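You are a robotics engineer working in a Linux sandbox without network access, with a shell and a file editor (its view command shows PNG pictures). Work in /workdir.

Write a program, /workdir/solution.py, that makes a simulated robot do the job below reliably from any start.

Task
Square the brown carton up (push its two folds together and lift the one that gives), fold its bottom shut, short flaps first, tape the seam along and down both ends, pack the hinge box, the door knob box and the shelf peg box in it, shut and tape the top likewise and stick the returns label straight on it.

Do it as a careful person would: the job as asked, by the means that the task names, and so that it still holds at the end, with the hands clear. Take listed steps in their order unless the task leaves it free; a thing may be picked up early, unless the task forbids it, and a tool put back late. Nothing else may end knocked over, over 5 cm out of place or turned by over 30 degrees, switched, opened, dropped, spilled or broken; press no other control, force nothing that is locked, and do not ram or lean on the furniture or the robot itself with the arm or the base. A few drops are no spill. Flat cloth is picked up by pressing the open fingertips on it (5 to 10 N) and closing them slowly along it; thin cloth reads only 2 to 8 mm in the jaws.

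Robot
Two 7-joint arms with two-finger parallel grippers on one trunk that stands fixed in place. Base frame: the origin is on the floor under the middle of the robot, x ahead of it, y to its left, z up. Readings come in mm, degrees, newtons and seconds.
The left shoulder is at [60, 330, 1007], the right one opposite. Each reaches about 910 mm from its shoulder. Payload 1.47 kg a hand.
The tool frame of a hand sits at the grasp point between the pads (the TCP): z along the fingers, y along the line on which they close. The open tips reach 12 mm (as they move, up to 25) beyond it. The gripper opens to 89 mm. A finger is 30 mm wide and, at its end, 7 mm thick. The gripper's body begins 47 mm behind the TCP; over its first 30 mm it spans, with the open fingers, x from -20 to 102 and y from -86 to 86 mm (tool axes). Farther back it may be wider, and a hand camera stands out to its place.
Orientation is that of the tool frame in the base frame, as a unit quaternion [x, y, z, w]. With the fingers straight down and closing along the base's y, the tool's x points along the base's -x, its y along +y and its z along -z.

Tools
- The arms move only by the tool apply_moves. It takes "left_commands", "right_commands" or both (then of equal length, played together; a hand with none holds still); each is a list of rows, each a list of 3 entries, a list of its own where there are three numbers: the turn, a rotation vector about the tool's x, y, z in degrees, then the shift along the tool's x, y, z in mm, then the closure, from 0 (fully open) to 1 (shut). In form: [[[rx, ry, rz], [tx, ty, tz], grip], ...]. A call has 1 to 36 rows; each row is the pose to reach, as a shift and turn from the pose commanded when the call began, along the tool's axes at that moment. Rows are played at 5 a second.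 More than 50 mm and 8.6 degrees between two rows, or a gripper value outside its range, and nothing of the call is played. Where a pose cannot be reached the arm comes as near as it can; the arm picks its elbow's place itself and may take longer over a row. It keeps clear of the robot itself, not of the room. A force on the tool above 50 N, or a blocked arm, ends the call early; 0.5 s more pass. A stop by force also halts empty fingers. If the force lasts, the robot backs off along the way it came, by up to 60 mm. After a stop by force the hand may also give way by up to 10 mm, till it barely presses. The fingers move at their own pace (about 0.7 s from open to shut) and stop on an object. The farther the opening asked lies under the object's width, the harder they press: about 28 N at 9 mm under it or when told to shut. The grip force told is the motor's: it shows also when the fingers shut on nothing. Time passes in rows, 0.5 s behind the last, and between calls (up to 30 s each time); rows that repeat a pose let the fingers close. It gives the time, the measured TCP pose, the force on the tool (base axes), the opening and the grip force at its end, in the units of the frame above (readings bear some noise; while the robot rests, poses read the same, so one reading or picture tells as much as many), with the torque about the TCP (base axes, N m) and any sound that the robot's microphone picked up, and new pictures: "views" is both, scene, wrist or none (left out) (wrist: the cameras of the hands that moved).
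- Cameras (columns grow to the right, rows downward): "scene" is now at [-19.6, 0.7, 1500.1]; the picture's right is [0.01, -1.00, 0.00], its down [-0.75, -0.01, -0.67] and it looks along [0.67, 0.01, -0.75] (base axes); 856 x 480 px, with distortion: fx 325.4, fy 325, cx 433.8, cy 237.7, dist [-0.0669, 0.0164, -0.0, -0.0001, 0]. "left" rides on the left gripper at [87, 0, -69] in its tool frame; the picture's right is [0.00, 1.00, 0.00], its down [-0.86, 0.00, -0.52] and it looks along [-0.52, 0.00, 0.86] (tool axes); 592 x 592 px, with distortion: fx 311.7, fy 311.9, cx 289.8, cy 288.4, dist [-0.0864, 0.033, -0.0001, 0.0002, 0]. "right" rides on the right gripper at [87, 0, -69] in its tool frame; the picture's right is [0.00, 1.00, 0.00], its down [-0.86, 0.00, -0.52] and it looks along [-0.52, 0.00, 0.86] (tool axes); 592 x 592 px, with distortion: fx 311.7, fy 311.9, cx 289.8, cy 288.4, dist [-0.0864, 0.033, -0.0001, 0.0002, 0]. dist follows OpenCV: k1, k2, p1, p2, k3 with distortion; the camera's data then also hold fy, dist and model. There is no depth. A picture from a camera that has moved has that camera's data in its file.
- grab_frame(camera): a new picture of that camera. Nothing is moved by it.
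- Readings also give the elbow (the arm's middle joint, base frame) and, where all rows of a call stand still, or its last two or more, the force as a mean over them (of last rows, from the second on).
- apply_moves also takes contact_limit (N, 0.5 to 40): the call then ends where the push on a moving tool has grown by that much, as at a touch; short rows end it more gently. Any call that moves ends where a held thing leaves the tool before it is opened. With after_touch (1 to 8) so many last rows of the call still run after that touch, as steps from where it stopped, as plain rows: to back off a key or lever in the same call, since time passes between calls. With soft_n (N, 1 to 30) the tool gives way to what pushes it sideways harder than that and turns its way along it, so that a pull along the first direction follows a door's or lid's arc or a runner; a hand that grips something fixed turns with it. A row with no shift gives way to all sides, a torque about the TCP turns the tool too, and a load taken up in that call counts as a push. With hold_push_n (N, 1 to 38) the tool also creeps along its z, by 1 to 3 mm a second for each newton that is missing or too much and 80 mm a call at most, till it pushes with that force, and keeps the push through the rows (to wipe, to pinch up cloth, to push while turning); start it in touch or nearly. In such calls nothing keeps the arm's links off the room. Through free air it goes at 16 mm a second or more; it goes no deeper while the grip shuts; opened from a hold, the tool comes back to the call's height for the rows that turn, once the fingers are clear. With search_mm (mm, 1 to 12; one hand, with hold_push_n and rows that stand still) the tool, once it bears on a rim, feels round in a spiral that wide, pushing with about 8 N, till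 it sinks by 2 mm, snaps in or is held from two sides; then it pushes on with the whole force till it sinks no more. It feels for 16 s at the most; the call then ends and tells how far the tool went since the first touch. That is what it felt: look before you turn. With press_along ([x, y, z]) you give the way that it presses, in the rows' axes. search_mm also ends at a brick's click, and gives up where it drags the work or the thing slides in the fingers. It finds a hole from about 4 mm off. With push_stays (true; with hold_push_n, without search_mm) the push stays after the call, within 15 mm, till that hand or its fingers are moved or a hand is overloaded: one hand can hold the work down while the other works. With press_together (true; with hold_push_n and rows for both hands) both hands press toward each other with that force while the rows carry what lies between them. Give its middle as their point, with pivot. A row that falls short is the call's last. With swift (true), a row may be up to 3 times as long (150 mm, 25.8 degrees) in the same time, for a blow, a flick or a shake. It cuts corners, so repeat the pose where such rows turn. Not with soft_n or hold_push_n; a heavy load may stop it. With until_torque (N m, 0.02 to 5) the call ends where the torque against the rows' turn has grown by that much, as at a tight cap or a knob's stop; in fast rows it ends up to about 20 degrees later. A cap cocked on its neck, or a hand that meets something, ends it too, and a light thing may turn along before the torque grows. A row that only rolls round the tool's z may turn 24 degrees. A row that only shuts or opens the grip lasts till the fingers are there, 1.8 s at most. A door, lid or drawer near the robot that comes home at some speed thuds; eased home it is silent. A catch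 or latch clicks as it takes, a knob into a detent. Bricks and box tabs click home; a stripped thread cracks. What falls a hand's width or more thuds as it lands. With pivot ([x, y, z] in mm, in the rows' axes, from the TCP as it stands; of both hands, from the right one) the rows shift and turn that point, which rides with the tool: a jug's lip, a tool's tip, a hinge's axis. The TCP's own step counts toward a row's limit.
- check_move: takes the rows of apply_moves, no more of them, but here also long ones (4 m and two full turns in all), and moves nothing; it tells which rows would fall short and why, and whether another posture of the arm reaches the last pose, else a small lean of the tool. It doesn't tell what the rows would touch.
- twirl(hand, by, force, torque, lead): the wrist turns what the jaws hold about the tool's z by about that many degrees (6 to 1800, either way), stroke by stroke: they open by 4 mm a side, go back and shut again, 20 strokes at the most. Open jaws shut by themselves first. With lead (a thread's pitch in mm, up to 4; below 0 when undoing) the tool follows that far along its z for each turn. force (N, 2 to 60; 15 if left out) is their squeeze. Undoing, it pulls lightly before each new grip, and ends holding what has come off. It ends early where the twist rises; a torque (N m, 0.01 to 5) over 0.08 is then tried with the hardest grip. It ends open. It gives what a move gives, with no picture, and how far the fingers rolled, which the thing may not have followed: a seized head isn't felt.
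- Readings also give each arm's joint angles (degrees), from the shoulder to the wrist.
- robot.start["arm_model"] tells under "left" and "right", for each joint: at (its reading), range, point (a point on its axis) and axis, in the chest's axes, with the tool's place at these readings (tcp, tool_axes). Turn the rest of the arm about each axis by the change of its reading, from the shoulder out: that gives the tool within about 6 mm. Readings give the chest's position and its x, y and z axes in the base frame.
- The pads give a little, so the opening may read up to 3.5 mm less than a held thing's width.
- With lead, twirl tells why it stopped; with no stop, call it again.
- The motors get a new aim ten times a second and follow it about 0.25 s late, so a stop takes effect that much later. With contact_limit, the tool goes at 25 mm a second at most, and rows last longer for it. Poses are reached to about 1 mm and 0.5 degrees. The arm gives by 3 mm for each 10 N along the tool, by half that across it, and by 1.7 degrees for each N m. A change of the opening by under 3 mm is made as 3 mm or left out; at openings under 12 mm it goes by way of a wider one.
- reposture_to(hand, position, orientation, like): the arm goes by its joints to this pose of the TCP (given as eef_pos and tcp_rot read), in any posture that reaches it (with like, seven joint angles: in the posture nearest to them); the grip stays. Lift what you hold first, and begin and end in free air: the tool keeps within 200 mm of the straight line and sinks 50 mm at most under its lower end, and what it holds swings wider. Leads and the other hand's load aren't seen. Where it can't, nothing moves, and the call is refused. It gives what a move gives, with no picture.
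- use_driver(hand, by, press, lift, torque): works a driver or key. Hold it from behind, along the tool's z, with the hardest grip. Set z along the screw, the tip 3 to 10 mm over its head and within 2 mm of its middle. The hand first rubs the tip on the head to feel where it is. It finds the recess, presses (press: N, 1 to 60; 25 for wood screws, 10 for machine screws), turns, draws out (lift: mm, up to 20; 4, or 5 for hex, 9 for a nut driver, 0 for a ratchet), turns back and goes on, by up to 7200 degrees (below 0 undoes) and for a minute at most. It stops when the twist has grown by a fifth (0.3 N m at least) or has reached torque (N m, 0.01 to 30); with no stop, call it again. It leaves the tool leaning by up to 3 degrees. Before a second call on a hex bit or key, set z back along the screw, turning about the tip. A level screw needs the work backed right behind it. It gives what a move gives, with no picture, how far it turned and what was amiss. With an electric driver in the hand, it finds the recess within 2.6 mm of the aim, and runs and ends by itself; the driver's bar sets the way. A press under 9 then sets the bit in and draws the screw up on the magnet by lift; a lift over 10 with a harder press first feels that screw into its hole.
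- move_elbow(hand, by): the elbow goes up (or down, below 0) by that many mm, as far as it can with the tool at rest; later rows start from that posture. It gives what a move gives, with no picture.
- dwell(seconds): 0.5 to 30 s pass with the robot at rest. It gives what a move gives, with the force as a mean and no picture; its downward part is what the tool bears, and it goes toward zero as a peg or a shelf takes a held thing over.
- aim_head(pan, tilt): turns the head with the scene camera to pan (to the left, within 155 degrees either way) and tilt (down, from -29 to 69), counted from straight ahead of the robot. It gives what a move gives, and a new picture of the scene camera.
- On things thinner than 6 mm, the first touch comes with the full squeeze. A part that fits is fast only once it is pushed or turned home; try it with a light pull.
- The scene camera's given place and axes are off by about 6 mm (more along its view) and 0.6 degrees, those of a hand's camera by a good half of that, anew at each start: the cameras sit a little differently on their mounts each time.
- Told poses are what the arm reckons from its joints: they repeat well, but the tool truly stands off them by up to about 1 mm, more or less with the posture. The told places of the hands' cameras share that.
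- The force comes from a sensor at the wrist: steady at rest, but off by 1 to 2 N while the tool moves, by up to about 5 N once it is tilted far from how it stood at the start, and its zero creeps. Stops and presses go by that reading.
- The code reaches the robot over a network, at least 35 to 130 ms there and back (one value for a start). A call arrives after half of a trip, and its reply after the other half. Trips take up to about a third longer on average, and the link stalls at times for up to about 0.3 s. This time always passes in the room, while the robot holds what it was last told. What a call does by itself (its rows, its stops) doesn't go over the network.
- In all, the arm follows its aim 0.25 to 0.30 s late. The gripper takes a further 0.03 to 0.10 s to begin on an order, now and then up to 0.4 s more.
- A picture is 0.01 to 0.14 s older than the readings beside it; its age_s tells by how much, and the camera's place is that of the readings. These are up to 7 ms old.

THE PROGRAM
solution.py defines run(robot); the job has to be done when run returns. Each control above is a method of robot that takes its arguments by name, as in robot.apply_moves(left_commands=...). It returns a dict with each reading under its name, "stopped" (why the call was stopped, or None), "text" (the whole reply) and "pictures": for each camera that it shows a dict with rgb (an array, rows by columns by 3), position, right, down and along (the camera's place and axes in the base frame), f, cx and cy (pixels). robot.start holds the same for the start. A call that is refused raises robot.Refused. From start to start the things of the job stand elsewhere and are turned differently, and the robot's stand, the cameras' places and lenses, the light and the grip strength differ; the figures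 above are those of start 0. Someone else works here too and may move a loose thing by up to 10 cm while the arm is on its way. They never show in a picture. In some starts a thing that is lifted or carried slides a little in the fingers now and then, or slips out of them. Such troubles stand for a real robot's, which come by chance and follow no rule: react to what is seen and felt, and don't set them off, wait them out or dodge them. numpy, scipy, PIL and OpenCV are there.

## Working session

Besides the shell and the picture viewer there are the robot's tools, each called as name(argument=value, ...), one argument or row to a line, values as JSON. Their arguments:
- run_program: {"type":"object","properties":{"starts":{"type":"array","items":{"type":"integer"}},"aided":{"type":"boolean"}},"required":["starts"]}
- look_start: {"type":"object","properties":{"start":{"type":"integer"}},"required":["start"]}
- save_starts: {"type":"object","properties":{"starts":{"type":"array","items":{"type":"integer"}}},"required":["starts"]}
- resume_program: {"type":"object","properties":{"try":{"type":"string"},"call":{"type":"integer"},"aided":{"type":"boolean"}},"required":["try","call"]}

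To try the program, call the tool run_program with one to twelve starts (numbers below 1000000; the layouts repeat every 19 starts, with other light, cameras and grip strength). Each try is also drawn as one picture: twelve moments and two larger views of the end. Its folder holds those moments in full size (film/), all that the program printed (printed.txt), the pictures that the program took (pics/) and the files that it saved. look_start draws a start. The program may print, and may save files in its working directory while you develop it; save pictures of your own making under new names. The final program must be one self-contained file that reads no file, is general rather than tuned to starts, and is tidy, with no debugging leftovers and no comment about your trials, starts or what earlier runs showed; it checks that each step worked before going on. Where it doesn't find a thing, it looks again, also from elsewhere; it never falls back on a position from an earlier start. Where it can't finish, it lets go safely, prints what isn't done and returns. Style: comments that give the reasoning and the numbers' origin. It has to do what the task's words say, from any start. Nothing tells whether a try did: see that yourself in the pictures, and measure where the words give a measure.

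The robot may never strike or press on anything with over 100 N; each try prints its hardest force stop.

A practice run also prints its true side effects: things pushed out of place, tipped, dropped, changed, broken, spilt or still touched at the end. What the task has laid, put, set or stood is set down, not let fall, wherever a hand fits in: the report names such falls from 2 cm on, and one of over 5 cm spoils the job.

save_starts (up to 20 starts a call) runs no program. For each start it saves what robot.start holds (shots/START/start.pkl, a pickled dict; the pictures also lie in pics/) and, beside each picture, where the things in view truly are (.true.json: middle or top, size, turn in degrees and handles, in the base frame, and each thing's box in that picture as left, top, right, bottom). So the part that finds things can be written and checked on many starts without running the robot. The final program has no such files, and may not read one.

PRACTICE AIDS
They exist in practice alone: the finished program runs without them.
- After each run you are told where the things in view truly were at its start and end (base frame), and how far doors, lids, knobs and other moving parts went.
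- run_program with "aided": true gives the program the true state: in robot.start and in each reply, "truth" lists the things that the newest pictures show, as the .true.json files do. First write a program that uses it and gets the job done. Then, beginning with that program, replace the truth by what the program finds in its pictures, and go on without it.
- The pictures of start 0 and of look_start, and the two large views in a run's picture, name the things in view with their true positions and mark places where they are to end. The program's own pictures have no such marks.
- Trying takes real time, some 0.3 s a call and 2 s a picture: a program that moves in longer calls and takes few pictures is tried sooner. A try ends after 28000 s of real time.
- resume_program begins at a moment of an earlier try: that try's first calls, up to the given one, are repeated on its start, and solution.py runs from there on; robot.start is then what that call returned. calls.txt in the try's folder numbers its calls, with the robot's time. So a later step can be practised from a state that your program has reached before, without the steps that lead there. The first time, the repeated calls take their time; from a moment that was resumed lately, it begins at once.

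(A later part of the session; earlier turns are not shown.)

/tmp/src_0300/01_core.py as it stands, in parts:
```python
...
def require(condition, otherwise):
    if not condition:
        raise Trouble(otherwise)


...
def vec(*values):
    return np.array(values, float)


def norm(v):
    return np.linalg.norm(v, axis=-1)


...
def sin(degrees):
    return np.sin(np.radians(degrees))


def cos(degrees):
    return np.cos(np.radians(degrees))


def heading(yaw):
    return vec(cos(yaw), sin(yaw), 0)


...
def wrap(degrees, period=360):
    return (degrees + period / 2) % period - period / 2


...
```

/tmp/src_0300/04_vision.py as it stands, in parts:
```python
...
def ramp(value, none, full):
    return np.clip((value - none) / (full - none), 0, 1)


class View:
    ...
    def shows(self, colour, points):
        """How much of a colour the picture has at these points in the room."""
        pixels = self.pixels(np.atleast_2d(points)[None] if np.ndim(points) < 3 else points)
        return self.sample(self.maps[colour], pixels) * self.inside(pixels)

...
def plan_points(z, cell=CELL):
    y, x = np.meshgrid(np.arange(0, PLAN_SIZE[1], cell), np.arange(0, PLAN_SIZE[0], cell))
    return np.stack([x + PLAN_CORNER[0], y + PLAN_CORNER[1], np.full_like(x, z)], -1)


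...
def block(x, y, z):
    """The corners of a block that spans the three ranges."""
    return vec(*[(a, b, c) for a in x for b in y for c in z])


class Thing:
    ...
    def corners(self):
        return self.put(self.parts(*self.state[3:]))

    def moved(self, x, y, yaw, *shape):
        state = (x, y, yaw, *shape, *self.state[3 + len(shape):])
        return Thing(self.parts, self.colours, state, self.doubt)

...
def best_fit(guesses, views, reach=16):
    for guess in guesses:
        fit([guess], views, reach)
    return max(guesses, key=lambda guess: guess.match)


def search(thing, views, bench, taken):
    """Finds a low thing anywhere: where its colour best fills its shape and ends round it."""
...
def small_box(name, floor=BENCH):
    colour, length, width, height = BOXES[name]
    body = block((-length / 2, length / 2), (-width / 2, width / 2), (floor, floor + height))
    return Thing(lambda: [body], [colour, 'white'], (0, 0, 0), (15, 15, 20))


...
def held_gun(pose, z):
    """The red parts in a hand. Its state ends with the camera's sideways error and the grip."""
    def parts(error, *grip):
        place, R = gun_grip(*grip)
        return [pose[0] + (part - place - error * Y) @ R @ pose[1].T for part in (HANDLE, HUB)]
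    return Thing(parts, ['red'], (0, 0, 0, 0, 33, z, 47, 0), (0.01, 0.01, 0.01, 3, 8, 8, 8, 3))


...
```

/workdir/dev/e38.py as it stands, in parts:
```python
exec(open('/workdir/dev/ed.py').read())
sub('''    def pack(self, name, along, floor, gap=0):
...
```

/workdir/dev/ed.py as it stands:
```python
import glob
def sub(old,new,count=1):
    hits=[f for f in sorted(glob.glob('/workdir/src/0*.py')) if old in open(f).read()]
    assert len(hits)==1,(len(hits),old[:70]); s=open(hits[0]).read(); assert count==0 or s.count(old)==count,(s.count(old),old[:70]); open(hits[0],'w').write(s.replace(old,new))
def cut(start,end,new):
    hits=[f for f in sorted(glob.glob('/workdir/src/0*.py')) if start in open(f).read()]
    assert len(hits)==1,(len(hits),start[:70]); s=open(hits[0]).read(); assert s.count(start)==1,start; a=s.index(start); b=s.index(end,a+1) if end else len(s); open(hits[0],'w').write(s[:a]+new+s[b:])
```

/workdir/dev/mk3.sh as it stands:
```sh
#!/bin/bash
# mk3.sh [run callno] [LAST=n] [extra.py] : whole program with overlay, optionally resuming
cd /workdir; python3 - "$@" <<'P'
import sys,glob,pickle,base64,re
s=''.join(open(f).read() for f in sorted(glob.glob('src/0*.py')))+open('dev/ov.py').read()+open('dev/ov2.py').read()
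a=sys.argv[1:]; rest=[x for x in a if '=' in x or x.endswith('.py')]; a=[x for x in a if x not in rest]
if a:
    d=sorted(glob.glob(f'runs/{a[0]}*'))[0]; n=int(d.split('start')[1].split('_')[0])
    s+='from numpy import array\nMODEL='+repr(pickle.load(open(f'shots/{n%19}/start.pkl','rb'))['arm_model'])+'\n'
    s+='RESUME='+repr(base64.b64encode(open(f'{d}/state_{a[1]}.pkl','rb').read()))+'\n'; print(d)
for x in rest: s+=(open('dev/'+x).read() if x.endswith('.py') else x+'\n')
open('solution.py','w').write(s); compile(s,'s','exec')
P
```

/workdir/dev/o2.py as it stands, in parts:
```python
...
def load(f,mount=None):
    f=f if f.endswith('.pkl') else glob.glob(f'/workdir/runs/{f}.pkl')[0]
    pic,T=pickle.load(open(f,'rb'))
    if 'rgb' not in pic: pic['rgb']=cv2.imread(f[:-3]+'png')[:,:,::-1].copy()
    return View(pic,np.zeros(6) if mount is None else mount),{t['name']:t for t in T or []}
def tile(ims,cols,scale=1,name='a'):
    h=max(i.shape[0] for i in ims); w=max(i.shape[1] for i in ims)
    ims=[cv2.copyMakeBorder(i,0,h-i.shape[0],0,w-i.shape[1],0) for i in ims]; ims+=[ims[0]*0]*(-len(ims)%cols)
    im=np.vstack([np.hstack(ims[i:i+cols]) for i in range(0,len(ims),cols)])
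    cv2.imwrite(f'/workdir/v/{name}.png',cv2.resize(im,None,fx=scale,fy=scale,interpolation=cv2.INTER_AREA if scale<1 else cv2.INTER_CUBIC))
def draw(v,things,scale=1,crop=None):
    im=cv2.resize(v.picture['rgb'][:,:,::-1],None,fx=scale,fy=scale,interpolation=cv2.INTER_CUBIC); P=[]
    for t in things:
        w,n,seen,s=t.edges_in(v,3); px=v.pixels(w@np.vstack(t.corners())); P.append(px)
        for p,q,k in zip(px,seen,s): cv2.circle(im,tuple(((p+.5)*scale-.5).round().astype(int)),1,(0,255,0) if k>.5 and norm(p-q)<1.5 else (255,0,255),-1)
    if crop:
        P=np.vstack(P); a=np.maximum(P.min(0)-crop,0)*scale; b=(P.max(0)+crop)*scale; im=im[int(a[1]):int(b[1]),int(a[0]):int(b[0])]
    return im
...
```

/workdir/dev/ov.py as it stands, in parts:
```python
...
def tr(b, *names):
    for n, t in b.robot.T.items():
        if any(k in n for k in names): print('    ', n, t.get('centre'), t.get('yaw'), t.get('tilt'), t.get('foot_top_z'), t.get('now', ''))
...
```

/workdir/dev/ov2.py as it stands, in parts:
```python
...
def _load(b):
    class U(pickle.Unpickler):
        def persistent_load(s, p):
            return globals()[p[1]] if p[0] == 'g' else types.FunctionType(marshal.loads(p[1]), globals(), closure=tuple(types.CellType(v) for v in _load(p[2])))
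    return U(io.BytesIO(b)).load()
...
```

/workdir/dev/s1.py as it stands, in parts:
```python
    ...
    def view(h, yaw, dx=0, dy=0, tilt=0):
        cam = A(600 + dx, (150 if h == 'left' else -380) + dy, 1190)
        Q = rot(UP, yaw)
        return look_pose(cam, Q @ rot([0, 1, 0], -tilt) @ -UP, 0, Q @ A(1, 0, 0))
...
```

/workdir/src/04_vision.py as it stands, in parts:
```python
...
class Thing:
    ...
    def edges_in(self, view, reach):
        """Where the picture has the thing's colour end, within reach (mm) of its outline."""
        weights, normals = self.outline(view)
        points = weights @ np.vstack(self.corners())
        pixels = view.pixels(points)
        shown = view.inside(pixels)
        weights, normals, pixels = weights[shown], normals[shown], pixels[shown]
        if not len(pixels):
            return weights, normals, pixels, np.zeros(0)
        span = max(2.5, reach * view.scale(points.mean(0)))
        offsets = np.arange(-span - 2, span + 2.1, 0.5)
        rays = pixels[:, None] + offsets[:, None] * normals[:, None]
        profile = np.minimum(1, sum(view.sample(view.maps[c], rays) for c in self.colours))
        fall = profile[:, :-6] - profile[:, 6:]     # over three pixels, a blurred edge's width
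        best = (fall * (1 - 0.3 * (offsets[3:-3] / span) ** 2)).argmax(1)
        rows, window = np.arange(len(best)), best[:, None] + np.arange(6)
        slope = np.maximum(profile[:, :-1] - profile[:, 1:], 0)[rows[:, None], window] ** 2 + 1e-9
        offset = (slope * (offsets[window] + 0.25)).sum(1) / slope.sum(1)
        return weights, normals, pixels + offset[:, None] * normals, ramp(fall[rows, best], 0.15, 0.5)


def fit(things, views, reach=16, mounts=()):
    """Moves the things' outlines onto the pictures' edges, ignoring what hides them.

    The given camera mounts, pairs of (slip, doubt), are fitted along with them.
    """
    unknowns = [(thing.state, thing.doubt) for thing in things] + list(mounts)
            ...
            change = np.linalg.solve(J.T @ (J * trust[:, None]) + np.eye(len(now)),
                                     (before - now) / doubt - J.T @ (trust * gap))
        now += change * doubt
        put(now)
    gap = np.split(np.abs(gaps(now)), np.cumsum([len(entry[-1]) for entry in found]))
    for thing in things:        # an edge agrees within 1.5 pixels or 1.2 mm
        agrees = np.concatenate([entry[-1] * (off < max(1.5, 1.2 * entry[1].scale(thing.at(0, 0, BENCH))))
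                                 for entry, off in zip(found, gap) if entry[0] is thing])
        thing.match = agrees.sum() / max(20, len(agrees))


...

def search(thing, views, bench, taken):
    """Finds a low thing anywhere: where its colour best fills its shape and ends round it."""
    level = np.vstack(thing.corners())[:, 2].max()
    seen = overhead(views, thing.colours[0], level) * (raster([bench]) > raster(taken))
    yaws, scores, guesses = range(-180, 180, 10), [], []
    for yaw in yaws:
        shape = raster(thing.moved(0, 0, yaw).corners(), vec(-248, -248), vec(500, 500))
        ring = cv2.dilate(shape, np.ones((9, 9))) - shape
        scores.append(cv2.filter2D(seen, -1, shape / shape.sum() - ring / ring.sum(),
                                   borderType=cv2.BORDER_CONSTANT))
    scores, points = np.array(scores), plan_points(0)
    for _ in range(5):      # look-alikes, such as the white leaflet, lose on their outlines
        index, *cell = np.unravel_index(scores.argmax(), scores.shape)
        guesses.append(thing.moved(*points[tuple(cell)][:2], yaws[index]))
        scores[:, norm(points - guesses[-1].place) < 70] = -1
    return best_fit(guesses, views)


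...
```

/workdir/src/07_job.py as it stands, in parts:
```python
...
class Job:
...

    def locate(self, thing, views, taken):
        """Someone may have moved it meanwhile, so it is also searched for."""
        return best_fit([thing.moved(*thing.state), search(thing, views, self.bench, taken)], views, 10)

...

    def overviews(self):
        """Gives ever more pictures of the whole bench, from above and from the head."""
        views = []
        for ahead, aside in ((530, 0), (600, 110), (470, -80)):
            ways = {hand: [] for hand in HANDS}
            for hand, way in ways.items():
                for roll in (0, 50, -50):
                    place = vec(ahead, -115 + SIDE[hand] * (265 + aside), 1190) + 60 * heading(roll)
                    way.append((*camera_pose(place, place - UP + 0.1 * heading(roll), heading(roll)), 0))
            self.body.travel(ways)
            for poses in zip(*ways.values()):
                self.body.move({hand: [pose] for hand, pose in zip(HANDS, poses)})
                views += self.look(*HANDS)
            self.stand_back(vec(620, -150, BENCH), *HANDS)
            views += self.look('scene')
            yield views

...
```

```bash
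cd /workdir && cat > dev/e44.py <<'P'
exec(open('/workdir/dev/o2.py').read())
import re
def cases():
    for d in sorted(glob.glob('/workdir/runs/07[689]_*'))+sorted(glob.glob('/workdir/runs/08*')):
        fits=sorted(glob.glob(d+'/*_fit.pkl'))
        if not fits: continue
        M=_load(open(fits[0],'rb').read())[4]; tr={int(l.split()[0][1:]):l for l in open(d+'/trace.txt')}
        for f in sorted(glob.glob(d+'/*_right.pkl')):
            n=int(f[-14:-10]); l=tr.get(n-1,'')
            if re.search(r'\|r .*w=2[12]\.',l): yield f,M['right']
R=[];ims=[]
for f,m in cases():
    v,T=load(f,m); pic=v.picture; ax=np.column_stack([pic[k] for k in ('right','down','along')]); Rr=ax@np.array([[0,1,0],[-cos(31.3),0,-sin(31.3)],[-sin(31.3),0,cos(31.3)]]); p=pic['position']-Rr@vec(87,0,-69)
    g=best_fit([held_gun((p,Rr),z) for z in (-1,12)],[v],14); R.append((g.match,f,g,v))
R.sort(key=lambda r:r[0]); print(len(R),np.array([r[0] for r in R])*10)
for m,f,g,v in R[:3]:
    print(f[14:],round(m,2),g.state[3:]); ims.append(draw(v,[g],2)[250:1050,250:850]); ims.append(cv2.cvtColor(cv2.resize((v.maps['red']*255).astype(np.uint8),None,fx=2,fy=2),cv2.COLOR_GRAY2BGR)[250:1050,250:850])
tile(ims,6,.55)
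P
OMP_NUM_THREADS=1 python3 dev/e44.py
```

```text
24 [1.  8.1 8.2 8.2 8.3 8.3 8.4 8.4 8.4 8.4 8.4 8.4 8.4 8.4 8.5 8.5 8.5 8.5 8.5 8.5 8.5 8.6 8.6 8.6]
079_start17/0409_right.pkl 0.1 [ 1.2 36.3 14.6 47.   1. ]
079_start15/0537_right.pkl 0.81 [ 1.5 33.7 -2.5 48.   0.1]
079_start27/0463_right.pkl 0.82 [ 1.9 36.  -1.6 47.7  0.8]
```

View /workdir/v/a.png

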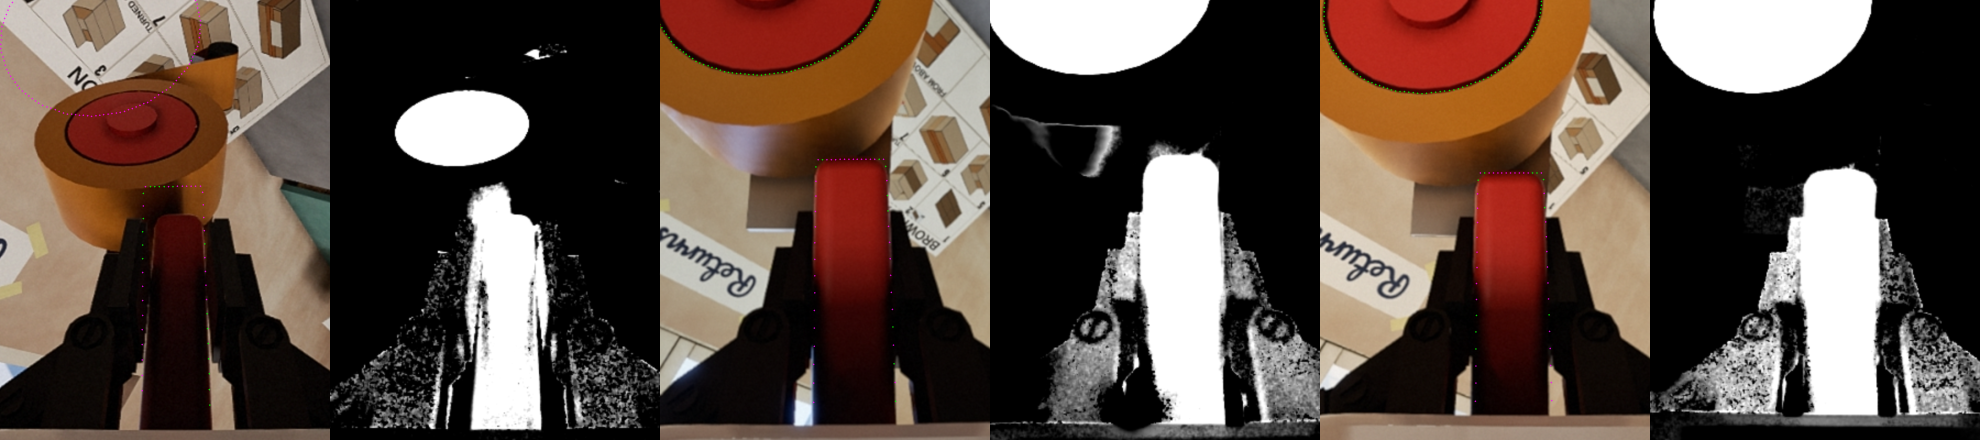

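```bash
cd /workdir && python3 - <<'P'
exec(open('/workdir/dev/ed.py').read())
sub('''        return weights, normals, pixels + offset[:, None] * normals, ramp(fall[rows, best], 0.15, 0.5)
''','''        return weights, normals, pixels + offset[:, None] * normals, ramp(fall[rows, best], 0.15, 0.5)

    def filling(self, view):
        """The share of its body that shows its first colour; about 0.4 for a printed box."""
        chance = np.random.default_rng(0)
        inner = [chance.dirichlet(np.full(len(part), 0.3), 60) @ part for part in self.corners()]
        return view.shows(self.colours[0], np.vstack(inner)).mean()
''')
sub("        thing.match = agrees.sum() / max(20, len(agrees))\n","        thing.match = agrees.sum() / max(20, len(agrees)) * ramp(max(map(thing.filling, views)), 0.04, 0.16)\n")
sub('''def search(thing, views, bench, taken):
    """Finds a low thing anywhere: where its colour best fills its shape and ends round it."""''','''def search(thing, views, bench, taken, radius=np.inf):
    """Finds a low thing within a radius: where its colour best fills its shape and ends round it."""''')
sub('''    scores, points = np.array(scores), plan_points(0)
''','''    scores, points = np.array(scores), plan_points(0)
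    scores[:, norm(points - thing.place) > radius] = -2
''')
sub("        scores[:, norm(points - guesses[-1].place) < 70] = -1\n","        scores[:, norm(points - guesses[-1].place) < 70] -= 1\n")
cut('''    def locate(self, thing, views, taken):''','''    def overviews(self):''','''    def locate(self, thing, views, taken, radius=np.inf):
        return best_fit([thing.moved(*thing.state), search(thing, views, self.bench, taken, radius)],
                        views, 10)

    def find_again(self, thing, views, taken=()):
        """Someone may have moved it by 100 meanwhile. In the hand's shade a quarter of its outline shows."""
        found = self.locate(thing, views, taken, 140)
        require(found.match > 0.22, 'a thing is not seen where it lay, nor near by')
        return found

''')
P
cat > dev/e45.py <<'P'
exec(open('/workdir/dev/o2.py').read())
C=pickle.load(open('/tmp/boxcases.pkl','rb')); rng=np.random.default_rng(int(sys.argv[1])); R=[]
class J(Job):
    def __init__(s): s.bench=block((380,970),(-900,480),(0,))
j=J()
hard=[c for c in C if any(k in c[0] for k in ('079_start30/007','079_start40/03','074_start16/0334','079_start10/0378','074_start14/02'))]
for f,m,t,z in hard+[C[i] for i in rng.choice(len(C),60)]:
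    v,T=load(f,m); true=small_box(t['name']).moved(*t['centre'][:2],t['yaw']); out=[]
    for d in (0,rng.uniform(20,100)):
        b=true.moved(*(true.place+d*heading(rng.uniform(0,360)))[:2]+rng.normal(0,2,2),t['yaw']+rng.normal(0,2 if d==0 else 15))
        g=j.locate(b,[v],[],140); out+=[g.match,norm(g.place-true.place),abs(wrap(g.yaw-true.yaw,180)),g.filling(v)]
    R.append(out)
    if min(out[0],out[4])<.26 or max(out[1],out[5])>5: print(f[14:],t['name'],t['tilt'],np.round(out,2).tolist())
np.set_printoptions(precision=2); print(np.percentile(R,[0,5,50,95,100],axis=0))
P
export OMP_NUM_THREADS=1; time (python3 dev/e45.py 0 & python3 dev/e45.py 1; wait)
```

```text
074_start14/0289_left.pkl hinge box 0 [0.32, 0.73, 0.04, 0.2, 0.3, 86.93, 4.34, 0.17]
074_start14/0297_left.pkl hinge box 0 [0.3, 1.07, 0.54, 0.18, 0.12, 1.45, 19.69, 0.2]
074_start16/0334_left.pkl door knob box 0 [0.46, 1.24, 0.83, 0.72, 0.24, 4.86, 9.13, 0.74]
079_start10/0378_left.pkl hinge box 0 [0.38, 2.94, 0.12, 0.59, 0.28, 71.7, 0.28, 0.22]
076_start30/0028_left.pkl hinge box 0 [0.41, 3.91, 0.39, 0.72, 0.27, 7.5, 8.47, 0.8]
079_start22/0021_left.pkl hinge box 0 [0.41, 1.2, 0.7, 0.43, 0.19, 5.57, 10.92, 0.49]
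074_start10/0485_left.pkl hinge box 0 [0.49, 2.18, 0.15, 0.52, 0.22, 5.38, 9.45, 0.55]
074_start38/0267_left.pkl hinge box 0 [0.92, 1.45, 0.05, 0.52, 0.26, 71.28, 16.42, 0.37]
079_start22/0350_left.pkl door knob box 0 [0.47, 1.5, 0.1, 0.53, 0.31, 5.8, 13.81, 0.65]
074_start10/0577_left.pkl shelf peg box 0 [0.61, 2.08, 0.63, 0.61, 0.32, 93.02, 39.6, 0.96]
[[ 0.29  0.31  0.    0.18  0.12  0.32  0.    0.17]
 [ 0.35  0.53  0.03  0.32  0.26  0.47  0.03  0.32]
 [ 0.63  1.56  0.31  0.51  0.6   1.99  0.38  0.49]
 [ 0.98  3.23  1.06  0.71  0.98 13.87 11.21  0.7 ]
 [ 1.    4.44  1.72  0.74  1.   93.02 39.6   0.96]]
074_start14/0289_left.pkl hinge box 0 [0.32, 0.73, 0.02, 0.2, 0.3, 86.93, 4.34, 0.17]
074_start14/0297_left.pkl hinge box 0 [0.34, 1.28, 1.59, 0.17, 0.12, 1.45, 19.69, 0.2]
074_start16/0334_left.pkl door knob box 0 [0.48, 1.74, 0.65, 0.7, 0.24, 4.86, 9.13, 0.74]
079_start10/0378_left.pkl hinge box 0 [0.38, 2.94, 0.12, 0.59, 0.28, 71.7, 0.28, 0.22]
079_start30/0028_left.pkl hinge box 0 [0.48, 1.19, 0.56, 0.72, 0.28, 71.14, 6.89, 0.32]
074_start42/0032_left.pkl door knob box 0 [0.38, 3.25, 0.01, 0.3, 0.32, 12.89, 0.15, 0.35]
074_start10/0513_left.pkl door knob box 0 [0.47, 5.94, 0.12, 0.2, 0.47, 5.94, 0.12, 0.2]
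074_start10/0485_left.pkl hinge box 0 [0.47, 3.05, 0.15, 0.48, 0.22, 5.38, 9.45, 0.55]
074_start10/0032_left.pkl hinge box 0 [0.48, 3.17, 0.59, 0.57, 0.37, 72.89, 5.55, 0.29]
[[ 0.29  0.32  0.    0.17  0.12  0.32  0.    0.17]
 [ 0.35  0.39  0.01  0.27  0.28  0.36  0.04  0.27]
 [ 0.63  1.68  0.32  0.53  0.63  1.82  0.3   0.49]
 [ 0.98  3.26  1.1   0.7   0.98 18.71  5.69  0.68]
 [ 1.    5.94  1.8   0.73  1.   86.93 19.69  0.74]]
real	0m31.911s
user	1m1.121s
sys	0m0.216s
```

```bash
cd /workdir && dev/mk3.sh ALLOW=4
```

```text
(no output)
```

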